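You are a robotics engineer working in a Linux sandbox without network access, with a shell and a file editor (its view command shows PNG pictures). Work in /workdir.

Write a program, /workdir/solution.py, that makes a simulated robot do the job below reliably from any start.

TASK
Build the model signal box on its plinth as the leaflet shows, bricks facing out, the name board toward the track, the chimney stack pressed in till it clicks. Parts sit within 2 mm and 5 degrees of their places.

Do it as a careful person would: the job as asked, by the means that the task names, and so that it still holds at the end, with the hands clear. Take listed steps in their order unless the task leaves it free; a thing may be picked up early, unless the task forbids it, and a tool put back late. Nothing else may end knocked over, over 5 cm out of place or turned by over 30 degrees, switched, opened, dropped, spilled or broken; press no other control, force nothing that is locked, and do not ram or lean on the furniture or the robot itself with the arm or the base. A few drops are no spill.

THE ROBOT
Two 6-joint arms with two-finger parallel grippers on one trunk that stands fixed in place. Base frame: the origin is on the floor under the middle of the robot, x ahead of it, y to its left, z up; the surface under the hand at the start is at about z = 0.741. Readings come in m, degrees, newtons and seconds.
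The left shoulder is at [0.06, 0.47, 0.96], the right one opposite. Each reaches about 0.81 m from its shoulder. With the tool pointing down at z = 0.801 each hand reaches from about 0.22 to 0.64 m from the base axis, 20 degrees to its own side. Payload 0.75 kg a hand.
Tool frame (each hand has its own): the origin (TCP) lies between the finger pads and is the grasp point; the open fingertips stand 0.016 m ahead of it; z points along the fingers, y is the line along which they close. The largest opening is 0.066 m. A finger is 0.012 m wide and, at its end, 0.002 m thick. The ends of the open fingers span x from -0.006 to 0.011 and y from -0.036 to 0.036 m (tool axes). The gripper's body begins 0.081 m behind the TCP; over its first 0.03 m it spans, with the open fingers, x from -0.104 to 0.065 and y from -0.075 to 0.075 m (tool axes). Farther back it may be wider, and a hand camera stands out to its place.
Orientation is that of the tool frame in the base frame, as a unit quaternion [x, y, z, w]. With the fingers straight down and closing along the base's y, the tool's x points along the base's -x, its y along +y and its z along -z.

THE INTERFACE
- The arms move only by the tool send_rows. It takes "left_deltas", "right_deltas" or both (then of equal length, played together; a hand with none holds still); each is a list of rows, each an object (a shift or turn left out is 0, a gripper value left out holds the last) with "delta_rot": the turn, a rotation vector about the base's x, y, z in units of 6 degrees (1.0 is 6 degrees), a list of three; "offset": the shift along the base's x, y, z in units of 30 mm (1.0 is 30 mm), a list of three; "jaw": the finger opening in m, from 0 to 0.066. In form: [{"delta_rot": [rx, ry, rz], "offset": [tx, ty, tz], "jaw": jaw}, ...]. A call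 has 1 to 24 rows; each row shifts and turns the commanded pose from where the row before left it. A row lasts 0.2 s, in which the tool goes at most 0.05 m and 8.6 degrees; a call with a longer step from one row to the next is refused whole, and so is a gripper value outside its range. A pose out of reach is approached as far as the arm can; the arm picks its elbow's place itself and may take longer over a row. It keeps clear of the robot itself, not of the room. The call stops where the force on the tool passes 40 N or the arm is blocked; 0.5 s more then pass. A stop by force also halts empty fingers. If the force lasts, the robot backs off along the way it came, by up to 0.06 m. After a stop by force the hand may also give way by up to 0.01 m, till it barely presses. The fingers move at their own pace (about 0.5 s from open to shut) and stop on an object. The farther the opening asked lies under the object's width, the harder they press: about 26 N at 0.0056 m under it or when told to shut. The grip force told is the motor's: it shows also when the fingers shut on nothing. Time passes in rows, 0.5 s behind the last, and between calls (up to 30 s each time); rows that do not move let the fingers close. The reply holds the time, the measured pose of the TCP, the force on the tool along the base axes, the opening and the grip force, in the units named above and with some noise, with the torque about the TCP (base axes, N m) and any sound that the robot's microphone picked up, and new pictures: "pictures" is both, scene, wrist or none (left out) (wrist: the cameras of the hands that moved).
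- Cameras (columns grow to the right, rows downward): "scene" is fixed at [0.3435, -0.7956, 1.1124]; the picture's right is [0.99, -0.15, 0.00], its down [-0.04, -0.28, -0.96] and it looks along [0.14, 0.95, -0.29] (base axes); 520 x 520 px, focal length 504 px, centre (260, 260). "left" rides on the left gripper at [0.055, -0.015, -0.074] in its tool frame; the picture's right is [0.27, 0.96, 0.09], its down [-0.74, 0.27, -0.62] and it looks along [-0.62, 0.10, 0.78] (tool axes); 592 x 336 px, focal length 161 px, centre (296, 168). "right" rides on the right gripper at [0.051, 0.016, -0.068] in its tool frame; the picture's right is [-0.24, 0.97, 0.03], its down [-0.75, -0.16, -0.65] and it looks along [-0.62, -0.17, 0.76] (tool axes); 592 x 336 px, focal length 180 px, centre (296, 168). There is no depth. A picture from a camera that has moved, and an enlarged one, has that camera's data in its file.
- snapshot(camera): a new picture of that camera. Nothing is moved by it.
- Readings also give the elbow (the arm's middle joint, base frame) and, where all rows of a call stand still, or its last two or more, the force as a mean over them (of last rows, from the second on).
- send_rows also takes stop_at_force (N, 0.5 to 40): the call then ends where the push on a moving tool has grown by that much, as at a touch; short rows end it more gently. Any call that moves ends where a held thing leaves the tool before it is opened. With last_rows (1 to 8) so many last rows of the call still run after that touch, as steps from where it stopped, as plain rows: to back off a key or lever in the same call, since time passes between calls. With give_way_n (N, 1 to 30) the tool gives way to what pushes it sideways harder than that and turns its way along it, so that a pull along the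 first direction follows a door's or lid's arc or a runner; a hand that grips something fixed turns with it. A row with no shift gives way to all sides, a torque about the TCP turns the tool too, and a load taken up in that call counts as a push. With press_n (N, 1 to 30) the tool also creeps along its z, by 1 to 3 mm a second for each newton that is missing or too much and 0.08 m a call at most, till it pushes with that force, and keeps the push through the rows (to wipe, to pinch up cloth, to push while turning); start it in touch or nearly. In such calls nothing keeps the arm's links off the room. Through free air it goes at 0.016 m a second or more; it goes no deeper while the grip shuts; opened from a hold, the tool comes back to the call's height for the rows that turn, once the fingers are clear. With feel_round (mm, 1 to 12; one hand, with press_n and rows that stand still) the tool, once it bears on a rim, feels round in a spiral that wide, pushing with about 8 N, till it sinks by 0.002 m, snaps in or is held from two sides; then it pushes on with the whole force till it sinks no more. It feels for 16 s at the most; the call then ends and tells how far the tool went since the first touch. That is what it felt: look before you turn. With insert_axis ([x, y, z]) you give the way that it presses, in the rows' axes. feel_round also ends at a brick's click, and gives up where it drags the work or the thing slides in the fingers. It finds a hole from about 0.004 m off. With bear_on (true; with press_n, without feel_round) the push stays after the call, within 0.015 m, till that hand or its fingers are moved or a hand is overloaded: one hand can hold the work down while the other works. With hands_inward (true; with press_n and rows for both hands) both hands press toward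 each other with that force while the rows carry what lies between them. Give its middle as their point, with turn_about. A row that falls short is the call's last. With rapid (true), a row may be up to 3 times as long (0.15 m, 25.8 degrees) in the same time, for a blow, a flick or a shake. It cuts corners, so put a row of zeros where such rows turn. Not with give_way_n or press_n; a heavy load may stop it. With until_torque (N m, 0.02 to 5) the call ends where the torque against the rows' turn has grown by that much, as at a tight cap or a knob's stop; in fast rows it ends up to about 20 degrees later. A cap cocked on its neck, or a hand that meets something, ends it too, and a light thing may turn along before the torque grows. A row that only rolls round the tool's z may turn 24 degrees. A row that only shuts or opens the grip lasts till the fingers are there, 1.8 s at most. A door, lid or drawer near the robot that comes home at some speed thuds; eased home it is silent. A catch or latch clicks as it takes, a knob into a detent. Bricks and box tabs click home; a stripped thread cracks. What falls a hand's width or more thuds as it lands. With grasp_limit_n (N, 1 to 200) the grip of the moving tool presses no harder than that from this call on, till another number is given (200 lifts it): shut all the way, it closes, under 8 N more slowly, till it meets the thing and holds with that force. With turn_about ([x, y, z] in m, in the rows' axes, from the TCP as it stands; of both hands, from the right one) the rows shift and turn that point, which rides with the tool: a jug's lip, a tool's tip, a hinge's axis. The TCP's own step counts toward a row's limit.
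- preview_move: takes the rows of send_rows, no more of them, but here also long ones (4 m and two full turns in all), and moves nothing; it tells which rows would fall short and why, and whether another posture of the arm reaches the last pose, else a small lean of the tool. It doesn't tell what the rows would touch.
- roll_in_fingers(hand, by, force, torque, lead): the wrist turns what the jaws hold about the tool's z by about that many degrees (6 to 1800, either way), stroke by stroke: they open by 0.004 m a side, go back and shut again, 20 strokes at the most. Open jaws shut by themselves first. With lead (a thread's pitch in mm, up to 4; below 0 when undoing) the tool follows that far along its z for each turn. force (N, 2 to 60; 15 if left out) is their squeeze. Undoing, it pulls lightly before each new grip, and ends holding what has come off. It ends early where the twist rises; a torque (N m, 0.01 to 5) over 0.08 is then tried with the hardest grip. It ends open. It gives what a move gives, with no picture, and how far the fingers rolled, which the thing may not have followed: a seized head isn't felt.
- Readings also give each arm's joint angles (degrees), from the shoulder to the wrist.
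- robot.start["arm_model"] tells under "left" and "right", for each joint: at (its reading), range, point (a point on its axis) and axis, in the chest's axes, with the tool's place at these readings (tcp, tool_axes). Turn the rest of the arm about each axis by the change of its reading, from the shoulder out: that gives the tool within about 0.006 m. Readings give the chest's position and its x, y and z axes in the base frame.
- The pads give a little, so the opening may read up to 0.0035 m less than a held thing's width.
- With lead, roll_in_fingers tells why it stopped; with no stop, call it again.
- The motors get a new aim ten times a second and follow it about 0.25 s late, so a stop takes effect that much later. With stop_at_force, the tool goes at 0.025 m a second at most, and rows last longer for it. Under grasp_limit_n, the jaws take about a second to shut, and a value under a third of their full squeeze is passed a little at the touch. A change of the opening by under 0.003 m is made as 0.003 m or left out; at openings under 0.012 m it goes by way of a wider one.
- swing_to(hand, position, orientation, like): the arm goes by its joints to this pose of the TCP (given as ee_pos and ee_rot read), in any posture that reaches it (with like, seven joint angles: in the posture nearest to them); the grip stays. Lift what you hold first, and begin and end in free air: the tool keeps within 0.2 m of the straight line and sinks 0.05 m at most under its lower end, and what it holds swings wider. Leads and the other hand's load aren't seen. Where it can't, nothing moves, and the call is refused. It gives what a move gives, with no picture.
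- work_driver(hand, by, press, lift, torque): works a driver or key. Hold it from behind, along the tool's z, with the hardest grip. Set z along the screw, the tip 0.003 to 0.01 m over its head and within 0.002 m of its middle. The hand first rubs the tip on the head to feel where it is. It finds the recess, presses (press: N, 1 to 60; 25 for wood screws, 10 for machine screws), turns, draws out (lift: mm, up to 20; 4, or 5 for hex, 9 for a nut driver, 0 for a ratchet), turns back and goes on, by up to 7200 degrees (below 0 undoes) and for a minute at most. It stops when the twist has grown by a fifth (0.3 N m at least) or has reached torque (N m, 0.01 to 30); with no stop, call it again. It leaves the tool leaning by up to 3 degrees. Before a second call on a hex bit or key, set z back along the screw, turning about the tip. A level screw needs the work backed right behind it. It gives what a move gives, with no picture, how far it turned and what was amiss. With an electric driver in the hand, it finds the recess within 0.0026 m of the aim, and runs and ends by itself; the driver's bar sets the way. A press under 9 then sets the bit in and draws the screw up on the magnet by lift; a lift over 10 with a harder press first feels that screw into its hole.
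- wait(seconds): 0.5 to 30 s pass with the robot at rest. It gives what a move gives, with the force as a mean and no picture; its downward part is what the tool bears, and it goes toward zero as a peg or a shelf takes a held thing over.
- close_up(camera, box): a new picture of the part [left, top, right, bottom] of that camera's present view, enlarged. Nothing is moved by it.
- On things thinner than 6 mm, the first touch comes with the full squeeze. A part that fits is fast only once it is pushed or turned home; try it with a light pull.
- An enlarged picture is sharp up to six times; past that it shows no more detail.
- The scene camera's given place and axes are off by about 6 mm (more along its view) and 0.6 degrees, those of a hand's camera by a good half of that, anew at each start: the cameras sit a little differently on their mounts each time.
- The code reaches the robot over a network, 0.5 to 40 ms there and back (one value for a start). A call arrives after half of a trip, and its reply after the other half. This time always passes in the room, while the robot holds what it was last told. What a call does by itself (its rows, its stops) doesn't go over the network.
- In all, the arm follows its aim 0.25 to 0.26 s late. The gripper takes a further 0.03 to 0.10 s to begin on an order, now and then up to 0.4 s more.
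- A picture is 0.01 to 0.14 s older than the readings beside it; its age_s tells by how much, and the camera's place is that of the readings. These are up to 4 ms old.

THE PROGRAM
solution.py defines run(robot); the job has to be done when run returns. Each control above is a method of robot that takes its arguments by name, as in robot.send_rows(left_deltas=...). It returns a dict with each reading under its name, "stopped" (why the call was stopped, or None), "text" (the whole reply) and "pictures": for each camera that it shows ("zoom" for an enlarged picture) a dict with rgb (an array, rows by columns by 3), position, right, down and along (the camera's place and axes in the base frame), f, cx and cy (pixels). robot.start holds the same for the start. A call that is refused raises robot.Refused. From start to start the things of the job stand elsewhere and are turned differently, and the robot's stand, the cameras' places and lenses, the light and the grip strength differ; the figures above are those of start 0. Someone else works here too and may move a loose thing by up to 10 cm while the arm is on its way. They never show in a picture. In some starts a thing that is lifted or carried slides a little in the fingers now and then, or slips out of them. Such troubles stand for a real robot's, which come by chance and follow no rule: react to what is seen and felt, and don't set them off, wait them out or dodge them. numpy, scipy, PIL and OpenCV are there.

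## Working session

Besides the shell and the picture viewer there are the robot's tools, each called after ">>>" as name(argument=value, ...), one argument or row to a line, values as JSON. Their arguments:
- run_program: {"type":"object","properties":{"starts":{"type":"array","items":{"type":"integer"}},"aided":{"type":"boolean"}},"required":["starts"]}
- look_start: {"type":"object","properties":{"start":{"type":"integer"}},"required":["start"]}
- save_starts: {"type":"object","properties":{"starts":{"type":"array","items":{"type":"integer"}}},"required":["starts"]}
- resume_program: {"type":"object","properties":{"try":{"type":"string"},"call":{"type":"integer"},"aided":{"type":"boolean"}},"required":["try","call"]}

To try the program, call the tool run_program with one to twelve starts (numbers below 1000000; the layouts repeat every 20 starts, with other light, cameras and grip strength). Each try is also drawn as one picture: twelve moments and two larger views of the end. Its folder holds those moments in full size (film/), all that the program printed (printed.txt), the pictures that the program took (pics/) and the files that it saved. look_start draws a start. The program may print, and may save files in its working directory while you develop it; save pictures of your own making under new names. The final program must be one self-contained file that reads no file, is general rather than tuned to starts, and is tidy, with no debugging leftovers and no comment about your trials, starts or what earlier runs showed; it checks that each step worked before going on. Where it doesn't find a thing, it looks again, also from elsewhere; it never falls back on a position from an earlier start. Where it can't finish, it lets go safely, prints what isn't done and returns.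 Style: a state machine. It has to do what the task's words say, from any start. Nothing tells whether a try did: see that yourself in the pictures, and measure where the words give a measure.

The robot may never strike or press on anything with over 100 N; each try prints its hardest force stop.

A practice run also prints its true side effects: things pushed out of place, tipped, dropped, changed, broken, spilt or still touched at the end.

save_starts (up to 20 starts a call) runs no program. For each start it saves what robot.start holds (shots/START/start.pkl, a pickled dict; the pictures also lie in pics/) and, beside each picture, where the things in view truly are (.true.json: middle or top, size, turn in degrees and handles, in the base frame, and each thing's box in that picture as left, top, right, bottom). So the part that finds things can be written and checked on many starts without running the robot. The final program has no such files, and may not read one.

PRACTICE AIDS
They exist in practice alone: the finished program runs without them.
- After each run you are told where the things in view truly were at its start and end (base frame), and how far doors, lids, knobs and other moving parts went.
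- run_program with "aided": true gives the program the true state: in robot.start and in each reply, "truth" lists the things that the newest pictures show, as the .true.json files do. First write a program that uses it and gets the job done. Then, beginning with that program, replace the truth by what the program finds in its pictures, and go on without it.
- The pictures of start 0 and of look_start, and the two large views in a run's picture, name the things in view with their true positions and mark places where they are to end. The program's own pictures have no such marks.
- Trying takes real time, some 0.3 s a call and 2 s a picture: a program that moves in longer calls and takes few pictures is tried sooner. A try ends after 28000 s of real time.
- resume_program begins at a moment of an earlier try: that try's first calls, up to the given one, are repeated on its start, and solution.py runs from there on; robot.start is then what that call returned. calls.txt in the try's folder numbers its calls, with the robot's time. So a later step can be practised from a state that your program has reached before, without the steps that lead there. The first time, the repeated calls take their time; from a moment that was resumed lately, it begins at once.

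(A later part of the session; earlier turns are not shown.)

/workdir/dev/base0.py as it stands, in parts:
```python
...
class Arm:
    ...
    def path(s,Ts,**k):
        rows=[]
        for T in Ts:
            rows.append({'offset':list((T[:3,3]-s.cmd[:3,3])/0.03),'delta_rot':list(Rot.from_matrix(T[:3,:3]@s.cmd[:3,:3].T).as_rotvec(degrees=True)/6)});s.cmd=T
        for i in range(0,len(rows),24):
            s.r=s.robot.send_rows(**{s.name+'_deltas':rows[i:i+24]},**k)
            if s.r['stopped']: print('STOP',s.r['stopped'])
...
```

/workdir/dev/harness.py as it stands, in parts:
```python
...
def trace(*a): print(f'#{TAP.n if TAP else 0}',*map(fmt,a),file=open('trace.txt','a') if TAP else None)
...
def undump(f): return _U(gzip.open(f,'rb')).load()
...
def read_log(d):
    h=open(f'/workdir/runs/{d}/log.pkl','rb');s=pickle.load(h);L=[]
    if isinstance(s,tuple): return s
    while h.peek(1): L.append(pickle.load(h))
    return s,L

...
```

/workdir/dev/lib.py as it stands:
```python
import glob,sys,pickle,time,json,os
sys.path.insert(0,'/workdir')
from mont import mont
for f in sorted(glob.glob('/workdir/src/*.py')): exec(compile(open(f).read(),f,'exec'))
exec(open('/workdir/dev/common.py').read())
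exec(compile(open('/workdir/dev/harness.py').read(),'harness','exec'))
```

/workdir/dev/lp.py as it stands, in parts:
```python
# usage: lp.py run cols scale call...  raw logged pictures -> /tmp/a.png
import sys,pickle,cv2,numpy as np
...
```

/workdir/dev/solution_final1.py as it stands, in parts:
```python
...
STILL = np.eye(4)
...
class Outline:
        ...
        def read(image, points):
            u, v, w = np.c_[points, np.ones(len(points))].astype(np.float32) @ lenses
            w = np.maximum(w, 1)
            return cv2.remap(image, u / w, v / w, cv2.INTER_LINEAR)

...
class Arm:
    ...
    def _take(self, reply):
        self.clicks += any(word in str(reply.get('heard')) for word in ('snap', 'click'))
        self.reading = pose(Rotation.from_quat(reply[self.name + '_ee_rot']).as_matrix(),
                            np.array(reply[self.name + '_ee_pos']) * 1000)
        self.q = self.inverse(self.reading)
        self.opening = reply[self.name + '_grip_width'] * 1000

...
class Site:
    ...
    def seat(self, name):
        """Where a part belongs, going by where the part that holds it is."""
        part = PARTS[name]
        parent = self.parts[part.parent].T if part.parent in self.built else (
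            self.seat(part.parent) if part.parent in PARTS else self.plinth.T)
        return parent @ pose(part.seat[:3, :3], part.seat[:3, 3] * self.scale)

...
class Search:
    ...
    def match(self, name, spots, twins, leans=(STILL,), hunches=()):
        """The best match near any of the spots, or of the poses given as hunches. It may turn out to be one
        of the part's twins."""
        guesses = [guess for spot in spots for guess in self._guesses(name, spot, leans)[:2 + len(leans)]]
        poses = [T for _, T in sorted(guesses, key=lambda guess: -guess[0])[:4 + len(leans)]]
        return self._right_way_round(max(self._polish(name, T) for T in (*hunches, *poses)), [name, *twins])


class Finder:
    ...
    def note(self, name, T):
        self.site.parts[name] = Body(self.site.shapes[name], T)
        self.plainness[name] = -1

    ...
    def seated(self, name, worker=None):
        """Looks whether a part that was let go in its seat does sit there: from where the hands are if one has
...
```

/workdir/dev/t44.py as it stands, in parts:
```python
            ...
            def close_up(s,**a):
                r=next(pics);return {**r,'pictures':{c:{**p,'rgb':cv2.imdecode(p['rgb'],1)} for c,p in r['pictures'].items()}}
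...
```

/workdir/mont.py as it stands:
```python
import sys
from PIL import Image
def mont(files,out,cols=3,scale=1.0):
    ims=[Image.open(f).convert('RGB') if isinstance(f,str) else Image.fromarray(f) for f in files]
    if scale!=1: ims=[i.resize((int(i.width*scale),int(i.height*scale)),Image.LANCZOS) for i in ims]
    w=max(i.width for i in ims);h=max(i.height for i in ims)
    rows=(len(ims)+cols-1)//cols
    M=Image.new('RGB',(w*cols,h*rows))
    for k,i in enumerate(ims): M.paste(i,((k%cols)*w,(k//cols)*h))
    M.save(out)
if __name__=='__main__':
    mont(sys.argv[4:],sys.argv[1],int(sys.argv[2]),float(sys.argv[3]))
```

>>> run_program(
  starts=[60,65,66,68,69,70],
)

```text
start 60: the program ran to its end; ended at 2604 s after 1335 calls; force stops 0; side effects: none; picture: runs/032_start60/film.png
truly, at the start (base frame, m): two-window wall middle [0.499, 0.246, 0.775], turned -92.0 degrees; flue wall middle [0.448, 0.242, 0.775], turned -90.0 degrees; door wall middle [0.371, 0.282, 0.775], turned -90.0 degrees; one-window wall middle [0.371, 0.202, 0.775], turned -90.0 degrees; socketed floor middle [0.55, 0.013, 0.759], turned 7.0 degrees; lever frame middle [0.606, -0.184, 0.764], turned -4.0 degrees; model stove middle [0.559, -0.237, 0.771], turned 85.0 degrees; model desk middle [0.282, -0.226, 0.753], turned -4.0 degrees; glazed cabin middle [0.33, -0.154, 0.776], turned 83.0 degrees; slate roof middle [0.446, -0.193, 0.768], turned 78.0 degrees; green stair unit middle [0.509, -0.269, 0.78], turned 114.0 degrees; brick chimney stack middle [0.553, -0.057, 0.758], turned 103.0 degrees; signal box plinth middle [0.403, 0.008, 0.782], turned -90.0 degrees; signal box kit board middle [0.446, 0.008, 0.751], turned -90.0 degrees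; blue plug middle [0.516, 0.425, 0.747], turned 90.0 degrees; red plug middle [0.592, 0.425, 0.747], turned 90.0 degrees
truly, at the end (base frame, m): two-window wall middle [0.403, 0.022, 0.789], turned -90.0 degrees; flue wall middle [0.442, 0.021, 0.789], turned 90.0 degrees; door wall middle [0.422, 0.069, 0.789], turned 179.0 degrees; one-window wall middle [0.422, -0.026, 0.789], turned 0.0 degrees; socketed floor middle [0.422, 0.022, 0.815], turned -90.0 degrees; lever frame middle [0.412, 0.028, 0.835], turned -90.0 degrees; model stove middle [0.431, 0.054, 0.837], turned 180.0 degrees; glazed cabin middle [0.422, 0.023, 0.842], turned -90.0 degrees; slate roof middle [0.422, 0.023, 0.877], turned -90.0 degrees; green stair unit middle [0.422, -0.055, 0.788], turned -90.0 degrees; brick chimney stack middle [0.432, 0.055, 0.904], turned -90.0 degrees
In place: flue wall
In place: two-window wall
In place: one-window wall
In place: door wall
In place: floor
In place: stairs
In place: desk
In place: stove
In place: lever frame
In place: cabin
In place: roof
In place: chimney
The signal box is built.

start 65: the program ran to its end; ended at 2269 s after 1212 calls; force stops 0; side effects: none; picture: runs/032_start65/film.png
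truly, at the start (base frame, m): two-window wall middle [0.524, 0.175, 0.782], turned -102.0 degrees; flue wall middle [0.474, 0.194, 0.782], turned -90.0 degrees; door wall middle [0.4, 0.233, 0.782], turned -90.0 degrees; one-window wall middle [0.399, 0.156, 0.782], turned -90.0 degrees; socketed floor middle [0.588, -0.007, 0.767], turned 84.0 degrees; lever frame middle [0.31, -0.018, 0.765], turned 77.0 degrees; model stove middle [0.344, -0.267, 0.778], turned 135.0 degrees; model desk middle [0.356, -0.156, 0.771], turned -13.0 degrees; glazed cabin middle [0.574, -0.234, 0.783], turned -49.0 degrees; slate roof middle [0.448, -0.256, 0.775], turned 10.0 degrees; green stair unit middle [0.544, -0.317, 0.787], turned 126.0 degrees; brick chimney stack middle [0.452, 0.234, 0.766], turned 9.0 degrees; signal box plinth middle [0.429, -0.032, 0.789], turned -90.0 degrees; signal box kit board middle [0.47, -0.032, 0.758], turned -90.0 degrees; blue plug middle [0.544, 0.384, 0.755], turned 90.0 degrees
truly, at the end (base frame, m): two-window wall middle [0.424, -0.012, 0.795], turned -91.0 degrees; flue wall middle [0.462, -0.012, 0.795], turned 89.0 degrees; door wall middle [0.443, 0.033, 0.795], turned 179.0 degrees; one-window wall middle [0.442, -0.058, 0.795], turned -1.0 degrees; socketed floor middle [0.443, -0.012, 0.821], turned -91.0 degrees; lever frame middle [0.434, -0.006, 0.839], turned -91.0 degrees; model stove middle [0.452, 0.018, 0.842], turned -1.0 degrees; model desk middle [0.452, -0.026, 0.835], turned -91.0 degrees; glazed cabin middle [0.443, -0.013, 0.847], turned -91.0 degrees; slate roof middle [0.443, -0.013, 0.881], turned -91.0 degrees; green stair unit middle [0.442, -0.088, 0.795], turned -91.0 degrees; brick chimney stack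 middle [0.453, 0.018, 0.907], turned 89.0 degrees
In place: flue wall
In place: two-window wall
In place: one-window wall
In place: door wall
In place: floor
In place: stairs
In place: desk
In place: stove
In place: lever frame
In place: cabin
In place: roof
In place: chimney
The signal box is built.

start 66: the program ran to its end; ended at 2270 s after 1157 calls; force stops 0; side effects: none; picture: runs/032_start66/film.png
truly, at the start (base frame, m): two-window wall middle [0.591, 0.149, 0.779], turned -96.0 degrees; flue wall middle [0.506, 0.157, 0.779], turned -94.0 degrees; door wall middle [0.433, 0.201, 0.779], turned -94.0 degrees; one-window wall middle [0.428, 0.123, 0.779], turned -94.0 degrees; socketed floor middle [0.56, -0.026, 0.764], turned -98.0 degrees; lever frame middle [0.313, -0.041, 0.751], turned 67.0 degrees; model stove middle [0.585, -0.105, 0.775], turned -58.0 degrees; model desk middle [0.572, -0.319, 0.768], turned 149.0 degrees; glazed cabin middle [0.574, -0.201, 0.78], turned -91.0 degrees; slate roof middle [0.441, -0.312, 0.772], turned 28.0 degrees; green stair unit middle [0.519, -0.351, 0.784], turned 96.0 degrees; brick chimney stack middle [0.54, 0.209, 0.762], turned 167.0 degrees; signal box plinth middle [0.446, -0.07, 0.786], turned -94.0 degrees; signal box kit board middle [0.488, -0.073, 0.755], turned -94.0 degrees; blue plug middle [0.588, 0.338, 0.751], turned 86.0 degrees
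truly, at the end (base frame, m): two-window wall middle [0.446, -0.051, 0.793], turned -94.0 degrees; flue wall middle [0.484, -0.054, 0.793], turned 86.0 degrees; door wall middle [0.467, -0.005, 0.793], turned 176.0 degrees; one-window wall middle [0.461, -0.099, 0.793], turned -4.0 degrees; socketed floor middle [0.465, -0.052, 0.818], turned -94.0 degrees; lever frame middle [0.456, -0.045, 0.837], turned -94.0 degrees; model stove middle [0.476, -0.021, 0.84], turned -4.0 degrees; model desk middle [0.473, -0.066, 0.833], turned -94.0 degrees; glazed cabin middle [0.466, -0.051, 0.845], turned -94.0 degrees; slate roof middle [0.466, -0.051, 0.88], turned -94.0 degrees; green stair unit middle [0.46, -0.127, 0.792], turned -94.0 degrees; brick chimney stack middle [0.478, -0.02, 0.906], turned 176.0 degrees
In place: flue wall
In place: two-window wall
In place: one-window wall
In place: door wall
In place: floor
In place: stairs
In place: desk
In place: stove
In place: lever frame
In place: cabin
In place: roof
In place: chimney
The signal box is built.

start 68: the program ran to its end; ended at 2871 s after 1479 calls; force stops 0; side effects: none; picture: runs/032_start68/film.png
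truly, at the start (base frame, m): two-window wall middle [0.55, 0.244, 0.782], turned -86.0 degrees; flue wall middle [0.465, 0.245, 0.782], turned -88.0 degrees; door wall middle [0.389, 0.281, 0.782], turned -88.0 degrees; one-window wall middle [0.406, 0.19, 0.782], turned -83.0 degrees; socketed floor middle [0.576, 0.305, 0.767], turned -84.0 degrees; lever frame middle [0.362, 0.142, 0.776], turned -92.0 degrees; model stove middle [0.305, -0.098, 0.768], turned -164.0 degrees; model desk middle [0.596, -0.064, 0.771], turned -121.0 degrees; glazed cabin middle [0.541, 0.06, 0.783], turned 118.0 degrees; slate roof middle [0.434, -0.188, 0.775], turned -41.0 degrees; green stair unit middle [0.528, -0.235, 0.787], turned 51.0 degrees; brick chimney stack middle [0.337, -0.002, 0.766], turned 73.0 degrees; signal box plinth middle [0.429, 0.019, 0.789], turned -88.0 degrees; signal box kit board middle [0.47, 0.021, 0.758], turned -88.0 degrees
truly, at the end (base frame, m): two-window wall middle [0.42, 0.041, 0.795], turned -88.0 degrees; flue wall middle [0.457, 0.042, 0.795], turned 92.0 degrees; door wall middle [0.436, 0.087, 0.795], turned -178.0 degrees; one-window wall middle [0.439, -0.004, 0.795], turned 1.0 degrees; socketed floor middle [0.437, 0.041, 0.82], turned -88.0 degrees; lever frame middle [0.428, 0.047, 0.839], turned -88.0 degrees; model stove middle [0.445, 0.072, 0.841], turned -178.0 degrees; model desk middle [0.446, 0.028, 0.834], turned -88.0 degrees; glazed cabin middle [0.438, 0.041, 0.846], turned -89.0 degrees; slate roof middle [0.437, 0.041, 0.88], turned -88.0 degrees; green stair unit middle [0.44, -0.033, 0.795], turned -89.0 degrees; brick chimney stack middle [0.446, 0.071, 0.906], turned -179.0 degrees
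In place: flue wall
In place: two-window wall
In place: one-window wall
In place: door wall
In place: floor
In place: stairs
In place: desk
In place: stove
In place: lever frame
In place: cabin
In place: roof
PRESS: the chimney does not click
INSPECT: the chimney is not where it was
In place: chimney
The signal box is built.

start 69: the program ran to its end; ended at 2623 s after 1349 calls; force stops 0; side effects: none; picture: runs/032_start69/film.png
truly, at the start (base frame, m): two-window wall middle [0.545, 0.225, 0.766], turned -87.0 degrees; flue wall middle [0.478, 0.222, 0.766], turned -87.0 degrees; door wall middle [0.403, 0.256, 0.766], turned -87.0 degrees; one-window wall middle [0.405, 0.198, 0.766], turned -86.0 degrees; socketed floor middle [0.584, 0.052, 0.751], turned -89.0 degrees; lever frame middle [0.358, 0.035, 0.76], turned 16.0 degrees; model stove middle [0.334, -0.07, 0.752], turned -85.0 degrees; model desk middle [0.346, -0.205, 0.745], turned -45.0 degrees; glazed cabin middle [0.607, -0.118, 0.767], turned 89.0 degrees; slate roof middle [0.514, -0.16, 0.759], turned 92.0 degrees; green stair unit middle [0.55, -0.274, 0.77], turned -44.0 degrees; brick chimney stack middle [0.357, 0.271, 0.75], turned -110.0 degrees; signal box plinth middle [0.446, 0.0, 0.772], turned -87.0 degrees; signal box kit board middle [0.486, 0.002, 0.742], turned -87.0 degrees; blue plug middle [0.536, 0.422, 0.739], turned 93.0 degrees; yellow plug middle [0.572, 0.468, 0.739], turned 93.0 degrees
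truly, at the end (base frame, m): two-window wall middle [0.442, 0.013, 0.779], turned -88.0 degrees; flue wall middle [0.478, 0.015, 0.779], turned 92.0 degrees; door wall middle [0.458, 0.058, 0.779], turned -179.0 degrees; one-window wall middle [0.46, -0.031, 0.779], turned 2.0 degrees; socketed floor middle [0.459, 0.013, 0.803], turned -89.0 degrees; lever frame middle [0.45, 0.019, 0.822], turned -89.0 degrees; model desk middle [0.468, 0.0, 0.817], turned 91.0 degrees; glazed cabin middle [0.459, 0.013, 0.829], turned -89.0 degrees; slate roof middle [0.46, 0.013, 0.862], turned -89.0 degrees; green stair unit middle [0.461, -0.059, 0.778], turned -88.0 degrees; brick chimney stack middle [0.469, 0.043, 0.887], turned 92.0 degrees
In place: flue wall
In place: two-window wall
In place: one-window wall
In place: door wall
In place: floor
In place: stairs
In place: desk
In place: stove
In place: lever frame
In place: cabin
In place: roof
In place: chimney
The signal box is built.

start 70: the program ran to its end; ended at 2242 s after 1160 calls; force stops 0; side effects: none; picture: runs/032_start70/film.png
truly, at the start (base frame, m): two-window wall middle [0.483, 0.114, 0.779], turned -86.0 degrees; flue wall middle [0.434, 0.108, 0.779], turned -91.0 degrees; door wall middle [0.362, 0.146, 0.779], turned -91.0 degrees; one-window wall middle [0.336, 0.061, 0.779], turned -105.0 degrees; socketed floor middle [0.508, -0.079, 0.765], turned -167.0 degrees; lever frame middle [0.368, -0.389, 0.774], turned -53.0 degrees; model stove middle [0.386, -0.371, 0.776], turned 102.0 degrees; model desk middle [0.265, -0.315, 0.759], turned 59.0 degrees; glazed cabin middle [0.539, -0.272, 0.78], turned 67.0 degrees; slate roof middle [0.376, -0.277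, 0.773], turned -66.0 degrees; green stair unit middle [0.476, -0.388, 0.784], turned -42.0 degrees; brick chimney stack middle [0.591, -0.047, 0.753], turned -51.0 degrees; signal box plinth middle [0.388, -0.11, 0.786], turned -91.0 degrees; signal box kit board middle [0.428, -0.111, 0.756], turned -91.0 degrees; green t-shirt middle [0.562, -0.622, 0.779], its own corners (two of the hem, then the upper outer ends) [[0.641, -0.619, 0.748], [0.569, -0.626, 0.748], [0.514, -0.523, 0.748], [0.616, -0.7, 0.748]], the middle of its top edge [0.479, -0.598, 0.752], 20% lying open
truly, at the end (base frame, m): two-window wall middle [0.384, -0.088, 0.792], turned -90.0 degrees; flue wall middle [0.421, -0.088, 0.792], turned 90.0 degrees; door wall middle [0.401, -0.043, 0.792], turned -180.0 degrees; one-window wall middle [0.402, -0.132, 0.792], turned 0.0 degrees; socketed floor middle [0.401, -0.088, 0.817], turned -90.0 degrees; lever frame middle [0.393, -0.082, 0.835], turned -90.0 degrees; model stove middle [0.409, -0.058, 0.837], turned -90.0 degrees; model desk middle [0.41, -0.101, 0.83], turned -90.0 degrees; glazed cabin middle [0.402, -0.088, 0.842], turned -90.0 degrees; slate roof middle [0.402, -0.087, 0.875], turned -90.0 degrees; green stair unit middle [0.403, -0.16, 0.792], turned -89.0 degrees; brick chimney stack middle [0.411, -0.057, 0.9], turned 179.0 degrees
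In place: flue wall
In place: two-window wall
In place: one-window wall
In place: door wall
In place: floor
In place: stairs
In place: desk
In place: stove
In place: lever frame
In place: cabin
In place: roof
PICK: the chimney is no longer where it was
INSPECT: the chimney is not where it was
In place: chimney
The signal box is built.
```

```bash
cd /workdir; ls runs/032_start68 runs/032_start68/film; ls runs/032_start68/pics | wc -l; ls runs/032_start68/pics | tail -5; tail -3 runs/032_start68/calls.txt | cut -c1-250; grep -n -i "thud\|heard\|left the" runs/032_start*/calls.txt | cut -c1-200 | head
```

```text
runs/032_start68:
calls.txt
film
film.png
pics
printed.txt
solution.py

runs/032_start68/film:
00_0s.png
01_56s.png
02_135s.png
03_217s.png
04_355s.png
05_735s.png
06_907s.png
07_1245s.png
08_1534s.png
09_1894s.png
10_2598s.png
11_2871s.png
1202
994_zoom.png
995_zoom.json
995_zoom.png
996_zoom.json
996_zoom.png
1477 2864.1 s send_rows
1478 2869.7 s send_rows
1479 2870.8 s send_rows
```

View /workdir/runs/032_start68/film.png

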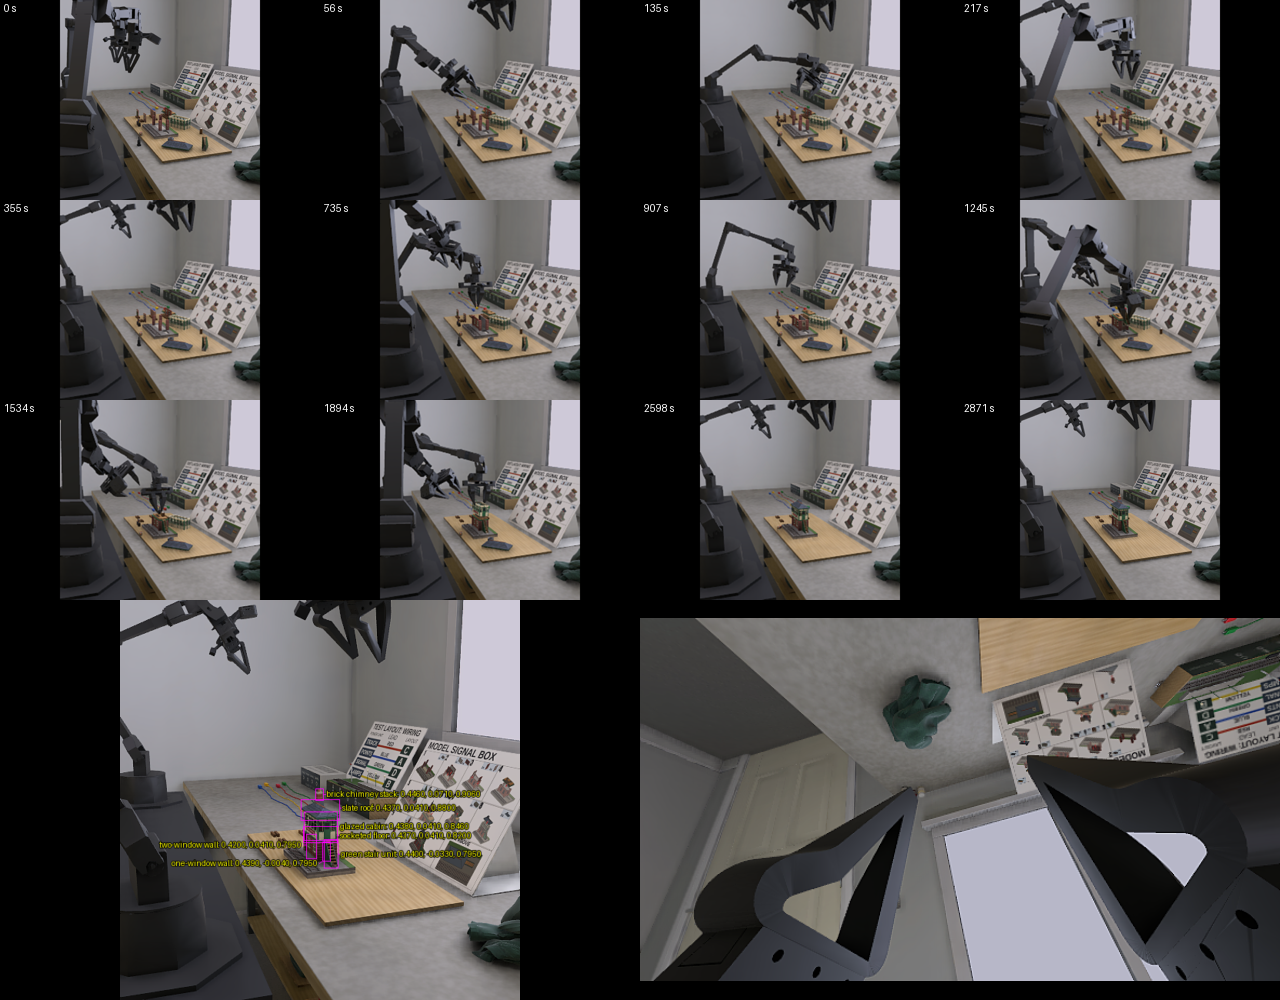

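```bash
cd /workdir; cat > dev/pp.py <<'E'
# usage: pp.py run from to cols height [step] -> /tmp/a.png  (pictures of a clean run)
import sys,glob,cv2,os,numpy as np
run,a,b,c,h=sys.argv[1],*map(int,sys.argv[2:6]);st=int(sys.argv[6]) if len(sys.argv)>6 else 1
fs=sorted(((int(os.path.basename(f).split('_')[0]),f) for f in glob.glob(f'/workdir/runs/{run}/pics/*.png')));fs=[x for x in fs if a<=x[0]<=b][::st];ims=[]
for n,f in fs:
    im=cv2.imread(f);w=int(h*1.4);s=min(h/im.shape[0],w/im.shape[1]);im=cv2.resize(im,None,fx=s,fy=s,interpolation=cv2.INTER_AREA)
    im=np.pad(im,((0,h-im.shape[0]),(0,w-im.shape[1]),(0,0)));cv2.putText(im,str(n),(3,14),0,0.5,(0,255,255),2);ims.append(im)
ims+=[ims[0]*0]*(-len(ims)%c)
cv2.imwrite('/tmp/a.png',np.vstack([np.hstack(ims[i:i+c]) for i in range(0,len(ims),c)]));print(len(fs))
E
grep close_up runs/032_start68/calls.txt | awk '$1>1180 {printf "%s:%d ", $1,$2}'; ls runs/032_start68/pics | sort -n | tail -2; python dev/pp.py 032_start68 1225 1365 8 140
```

```text
1183:2184 1184:2184 1185:2184 1188:2194 1189:2194 1190:2194 1204:2239 1205:2239 1206:2239 1227:2294 1228:2294 1229:2294 1252:2352 1253:2352 1254:2352 1279:2405 1280:2405 1281:2406 1282:2406 1285:2414 1290:2428 1295:2442 1296:2442 1297:2443 1300:2450 1305:2464 1306:2465 1308:2469 1310:2475 1311:2479 1316:2496 1318:2501 1319:2505 1321:2511 1324:2518 1325:2518 1327:2523 1329:2528 1330:2528 1333:2536 1336:2543 1337:2543 1339:2549 1342:2556 1343:2556 1346:2562 1351:2577 1352:2577 1357:2592 1362:2606 1363:2606 1365:2612 1368:2619 1369:2619 1371:2624 1373:2629 1374:2629 1377:2636 1380:2643 1381:2643 1383:2648 1385:2654 1386:2659 1391:2674 1396:2689 1402:2708 1405:2714 1414:2729 1415:2729 1416:2729 1417:2729 1424:2751 1425:2751 1426:2751 1437:2772 1438:2773 1439:2773 1441:2782 1442:2782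 1443:2782 1446:2792 1447:2792 1448:2792 1459:2826 1460:2826 1461:2826 1534_zoom.json
1534_zoom.png
32
```

```bash
cd /workdir; python - <<'E'
import re
s=open('dev/pp.py').read()
s=s.replace("pics/*.png')));","pics/*_zoom.png')));calls=[int(l.split()[0]) for l in open(f'/workdir/runs/{run}/calls.txt') if 'close_up' in l];print(len(fs),len(calls));fs=[(n,f) for n,(_,f) in zip(calls[::-1],fs[::-1])][::-1];")
open('dev/pp.py','w').write(s)
E
python dev/pp.py 032_start68 1183 1316 6 170
```

```text
598 598
31
```

View /tmp/a.png

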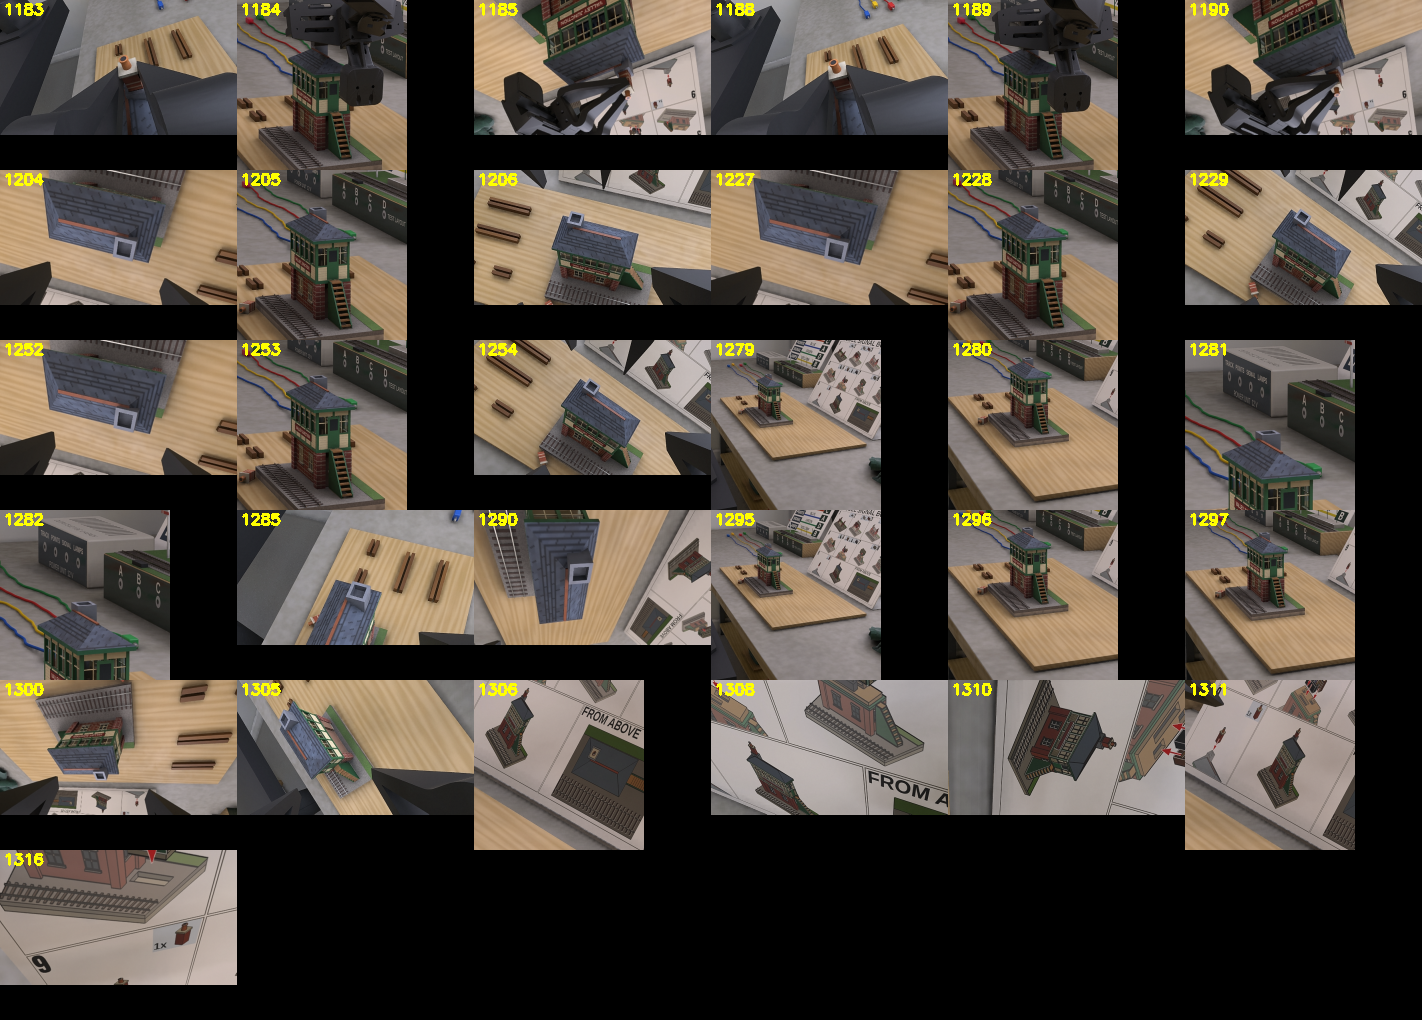

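```bash
cd /workdir; sed -n 1190,1280p runs/032_start68/calls.txt | awk '{printf "%s:%.1f%s ", $1,$2-p,substr($4,1,1); p=$2}'; grep -h "^#[0-9]* press" runs/0{29,30,31}_*/trace.txt | awk '$NF>0 {print $3}' | sort -n | uniq -c; grep -c "press 4 " runs/0{23,24,29,30,31}_*/trace.txt | cut -d/ -f2,3 | tr '\n' ' '
```

```text
1190:2194.7c 1191:6.2s 1192:2.1s 1193:1.9s 1194:1.2s 1195:5.9s 1196:1.3s 1197:5.7s 1198:1.9s 1199:5.7s 1200:1.1s 1201:6.0s 1202:3.7s 1203:2.4s 1204:0.1c 1205:0.0c 1206:0.0c 1207:5.8s 1208:2.2s 1209:1.9s 1210:1.7s 1211:1.9s 1212:1.8s 1213:1.7s 1214:1.7s 1215:1.7s 1216:1.8s 1217:2.1s 1218:2.1s 1219:1.9s 1220:1.1s 1221:6.0s 1222:3.8s 1223:2.8s 1224:6.0s 1225:4.1s 1226:2.3s 1227:0.1c 1228:0.0c 1229:0.0c 1230:5.9s 1231:2.1s 1232:1.7s 1233:1.7s 1234:1.6s 1235:1.7s 1236:1.7s 1237:1.7s 1238:1.7s 1239:1.8s 1240:1.7s 1241:1.7s 1242:2.8s 1243:2.1s 1244:1.9s 1245:1.1s 1246:6.0s 1247:4.1s 1248:2.8s 1249:6.0s 1250:4.1s 1251:2.4s 1252:0.0c 1253:0.0c 1254:0.1c 1255:3.4s 1256:1.6s 1257:1.9s 1258:1.7s 1259:1.8s 1260:1.7s 1261:1.7s 1262:1.7s 1263:1.7s 1264:1.8s 1265:1.7s 1266:1.7s 1267:1.7s 1268:1.8s 1269:3.3s 1270:2.2s 1271:1.9s 1272:1.2s 1273:5.6s 1274:4.2s 1275:5.6s 1276:1.2s 1277:0.7s 1278:0.7s 1279:0.0c 1280:0.2c      13 4
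      9 8
      5 12
      5 16
      5 20
023_start22/trace.txt:1 023_start24/trace.txt:1 023_start25/trace.txt:1 023_start27/trace.txt:1 023_start37/trace.txt:0 024_start40/trace.txt:1 024_start41/trace.txt:1 024_start43/trace.txt:1 024_start46/trace.txt:1 024_start49/trace.txt:1 024_start57/trace.txt:0 029_start30/trace.txt:1 029_start31/trace.txt:1 029_start33/trace.txt:1 029_start34/trace.txt:1 029_start35/trace.txt:1 029_start36/trace.txt:1 030_start38/trace.txt:1 030_start39/trace.txt:1 030_start42/trace.txt:1 030_start44/trace.txt:1 030_start45/trace.txt:1 030_start47/trace.txt:0 031_start58/trace.txt:1 031_start61/trace.txt:1 031_start62/trace.txt:1 031_start63/trace.txt:1 031_start64/trace.txt:1 031_start67/trace.txt:1 
```

```bash
cd /workdir; grep close_up runs/032_start68/calls.txt | awk '$1>1130 && $1<1191 {printf "%s ", $1}'; python dev/pp.py 032_start68 1170 1190 3 330
```

```text
1131 1132 1133 1134 1137 1142 1145 1148 1157 1158 1159 1160 1167 1168 1169 1178 1179 1180 1183 1184 1185 1188 1189 1190 598 598
9
```

View /tmp/a.png

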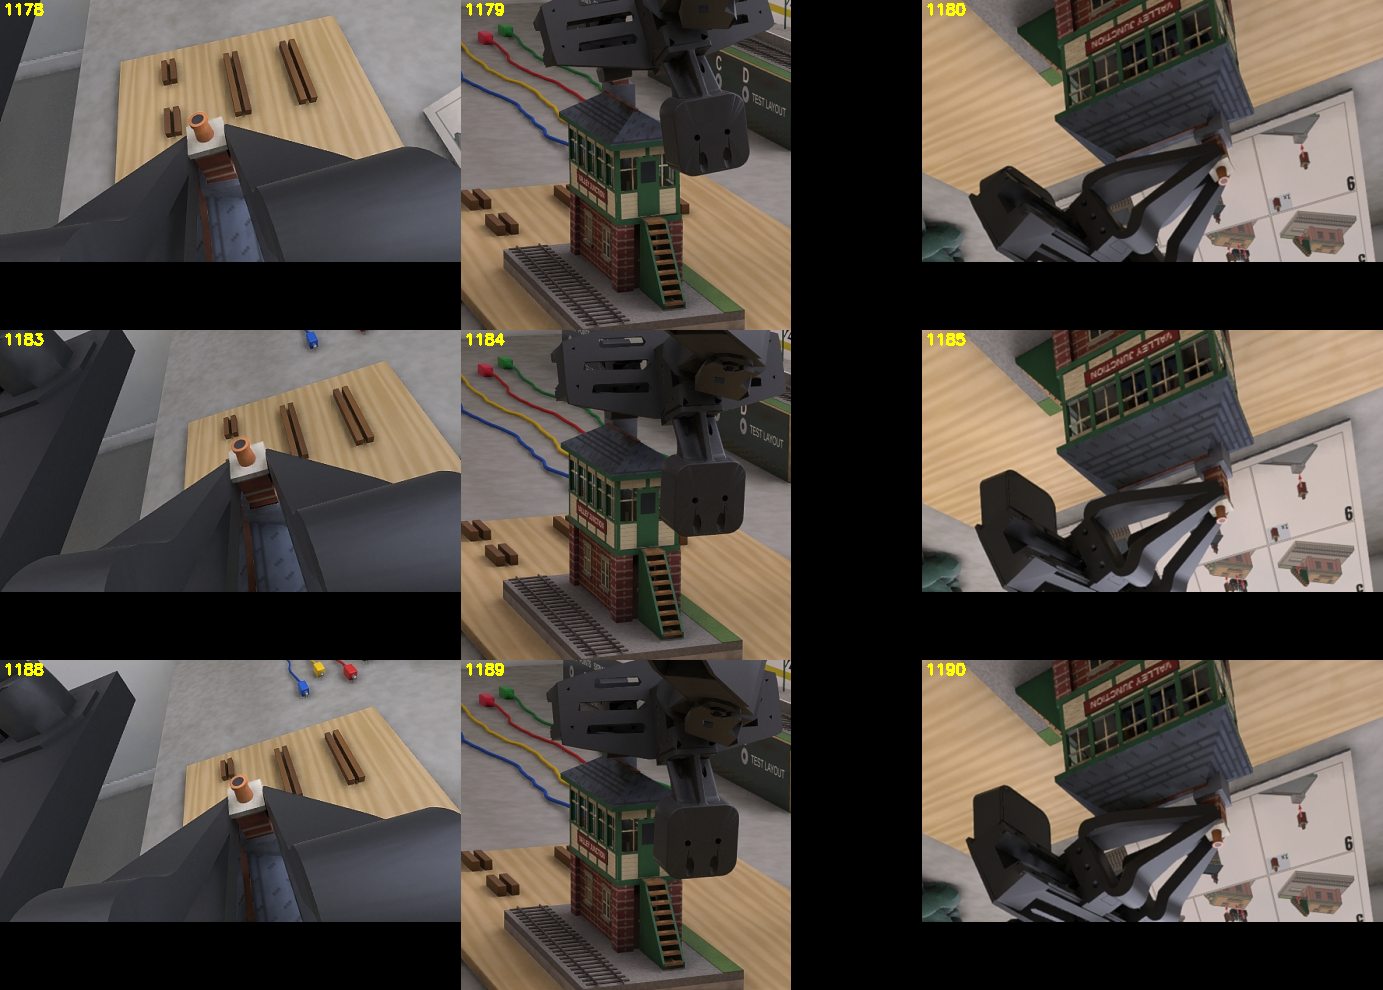

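```bash
cd /workdir; cat > solution.py <<'E'
def run(robot):
    s=robot.start;h='left' if s['left_grip_width']<0.03 else 'right';o='right' if h=='left' else 'left'
    def look(r):
        print(r[h+'_ee_pos'],r[h+'_grip_width'],r.get('heard'));robot.close_up(camera=h,box=[180,60,420,220]);robot.close_up(camera=o,box=[220,20,380,130])
    look(s)
    look(robot.send_rows(**{h+'_deltas':[{'jaw':s[h+'_grip_width']+0.006}]}))
    for _ in range(4): look(robot.send_rows(**{h+'_deltas':[{'offset':[0,0,4/30]}]*2}))
E
```

```text
(no output)
```

>>> resume_program(
  try="032_start68",
  call=1190,
)

```text
start 68: the program ran to its end; ended at 2200 s after 17 calls; force stops 0; side effects: sb stack is still touched; picture: runs/033_start68/film.png
truly, at the start (base frame, m): two-window wall middle [0.55, 0.244, 0.782], turned -86.0 degrees; flue wall middle [0.465, 0.245, 0.782], turned -88.0 degrees; door wall middle [0.389, 0.281, 0.782], turned -88.0 degrees; one-window wall middle [0.406, 0.19, 0.782], turned -83.0 degrees; socketed floor middle [0.576, 0.305, 0.767], turned -84.0 degrees; lever frame middle [0.362, 0.142, 0.776], turned -92.0 degrees; model stove middle [0.305, -0.098, 0.768], turned -164.0 degrees; model desk middle [0.596, -0.064, 0.771], turned -121.0 degrees; glazed cabin middle [0.541, 0.06, 0.783], turned 118.0 degrees; slate roof middle [0.434, -0.188, 0.775], turned -41.0 degrees; green stair unit middle [0.528, -0.235, 0.787], turned 51.0 degrees; brick chimney stack middle [0.337, -0.002, 0.766], turned 73.0 degrees; signal box plinth middle [0.429, 0.019, 0.789], turned -88.0 degrees; signal box kit board middle [0.47, 0.021, 0.758], turned -88.0 degrees
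truly, at the end (base frame, m): two-window wall middle [0.419, 0.041, 0.795], turned -88.0 degrees; flue wall middle [0.457, 0.042, 0.795], turned 92.0 degrees; door wall middle [0.436, 0.087, 0.795], turned -178.0 degrees; one-window wall middle [0.439, -0.004, 0.795], turned 2.0 degrees; socketed floor middle [0.437, 0.042, 0.82], turned -88.0 degrees; lever frame middle [0.427, 0.047, 0.839], turned -88.0 degrees; model stove middle [0.444, 0.072, 0.841], turned -178.0 degrees; model desk middle [0.446, 0.028, 0.834], turned -88.0 degrees; glazed cabin middle [0.437, 0.042, 0.846], turned -88.0 degrees; slate roof middle [0.436, 0.042, 0.88], turned -88.0 degrees; green stair unit middle [0.44, -0.032, 0.795], turned -88.0 degrees; brick chimney stack middle [0.444, 0.073, 0.907], turned -89.0 degrees; signal box plinth middle [0.426, 0.02, 0.789], turned -88.0 degrees; signal box kit board middle [0.469, 0.021, 0.758], turned -88.0 degrees; signal box leaflet middle [0.744, -0.03, 0.882], turned -88.0 degrees; blue plug middle [0.527, 0.44, 0.755], turned 92.0 degrees
[0.4263, 0.0717, 0.8942] 0.0122 None
[0.4246, 0.0713, 0.8911] 0.0182 None
[0.4241, 0.0707, 0.8895] 0.0182 None
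[0.4244, 0.0707, 0.8897] 0.0182 None
[0.4245, 0.0702, 0.8948] 0.0182 None
[0.4253, 0.072, 0.9018] 0.0182 None
```

```bash
cd /workdir; cp dev/solution_final1.py solution.py; r=$(ls runs | tail -1); echo $r; ls runs/$r/pics | tail -4; python dev/pp.py $r 1191 9999 4 240
```

```text
033_start68
1275_zoom.json
1275_zoom.png
1276_zoom.json
1276_zoom.png
13 530
12
```

View /tmp/a.png

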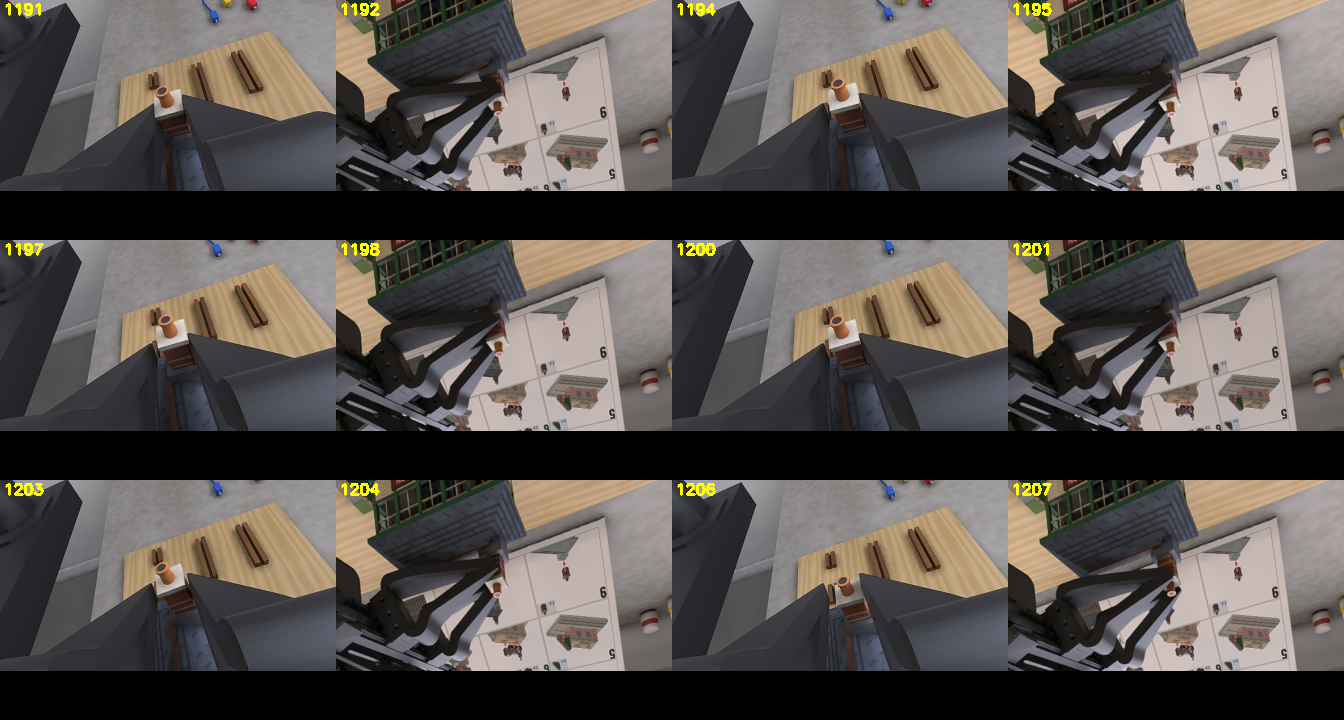

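```bash
cd /workdir; cmp solution.py dev/solution_final1.py
grep -h "SEATED chimney" runs/031_*/trace.txt | awk '{printf "%s/%s ", $4,$5}'; echo; for f in runs/0{23,24,29,30}_*/trace.txt; do grep -h -m1 "SEATED chimney" $f | awk '{printf "%s/%s ", $4,$5}'; done; echo
cat > dev/t51.py <<'E'
from lib import *
import lib,re
# presence of the chimney: replay roof check views (empty socket) and press views (filled)
for run in sys.argv[1:]:
    s,L=read_log(run);R={l[0]:l for l in L};ks=sorted(glob.glob(f'../runs/{run}/k*'));o=[]
    for l in open(f'../runs/{run}/trace.txt'):
        m=re.match(r'#(\d+) SEATED (roof|chimney)',l)
        if not m: continue
        n,name=int(m[1]),m[2]
        later=[k for k in ks if int(os.path.basename(k)[1:5])>=n]
        job,_=undump(later[0] if later else ks[-1]);site=job.site
        job.finder.note('chimney',site.seat('chimney'))
        first=n
        while R[first-1][1]=='close_up': first-=1
        cams=[R[i][2]['camera'] for i in range(first,n+1)]
        if len(cams)<2 or cams[1]!='scene': continue
        for a in job.rig.arms.values(): a._take(R[first-1][3]);a.bias=STILL
        job.rig.watcher=job.rig.arms[cams[2]] if len(cams)>2 else None
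        pics=iter([R[i][3] for i in range(first,n+1)])
        class Rb:
            def close_up(s,**a):
                r=next(pics);return {**r,'pictures':{c:{**p,'rgb':cv2.imdecode(p['rgb'],1)} for c,p in r['pictures'].items()}}
        job.rig.cameras.robot=Rb();out=[]
        lib.trace=lambda *a: out.append(a);lib.show=lambda *a:None
        ok=job.finder.seated('chimney',job.rig.arms[cams[0]])
        o.append(f"{'EMPTY' if name=='roof' else 'there'} {ok} {out[-1][2]:.2f}/{out[-1][3]:.2f}")
    print(run[-7:],*o,flush=True)
E
cd dev; OMP_NUM_THREADS=1 timeout 560 python t51.py $(cd ../runs; ls -d 031_* 030_* 029_*)
```

```text
0.84/0.60 0.66/0.46 0.71/0.47 0.68/0.49 0.76/0.61 0.77/0.60 
0.81/0.52 0.76/0.57 0.69/0.51 0.63/0.34 0.77/0.49 0.75/0.51 0.83/0.57 0.82/0.51 0.82/0.63 0.77/0.53 0.78/0.48 0.73/0.48 0.82/0.50 0.83/0.58 0.69/0.38 0.56/0.15 0.78/0.49 0.70/0.55 0.80/0.48 0.69/0.59 
start30 EMPTY False 0.31/-0.26 there True 0.77/0.53 there True 0.76/0.56
start31 EMPTY False 0.34/-0.18 there True 0.78/0.48 there True 0.78/0.52
start33 EMPTY False 0.36/-0.24 there True 0.73/0.48 there True 0.75/0.46
start34 EMPTY False 0.39/-0.13 there True 0.82/0.50 there True 0.78/0.52
start35 EMPTY False 0.28/-0.23 there True 0.83/0.58 there True 0.87/0.63
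start36 EMPTY False 0.29/-0.32 there True 0.69/0.38 there True 0.75/0.50
start38 EMPTY False 0.34/-0.20 there True 0.55/0.16 there True 0.62/0.44
start39 EMPTY False 0.25/-0.28 there True 0.78/0.50 there True 0.77/0.52
start42 EMPTY False 0.39/-0.03 there True 0.70/0.55 there True 0.66/0.56
start44 EMPTY False 0.30/-0.22 there True 0.80/0.48 there True 0.84/0.50
start45 EMPTY False 0.44/-0.11 there True 0.69/0.60 there True 0.83/0.61
start47
start58 EMPTY False 0.26/-0.15 there True 0.84/0.60
start61 EMPTY False 0.39/-0.21 there True 0.66/0.46
start62 EMPTY False 0.40/0.03 there True 0.71/0.47
start63 EMPTY False 0.42/-0.04 there True 0.68/0.49
start64 EMPTY False 0.46/-0.10 there True 0.76/0.60
start67 EMPTY False 0.36/-0.10 there True 0.77/0.60
```

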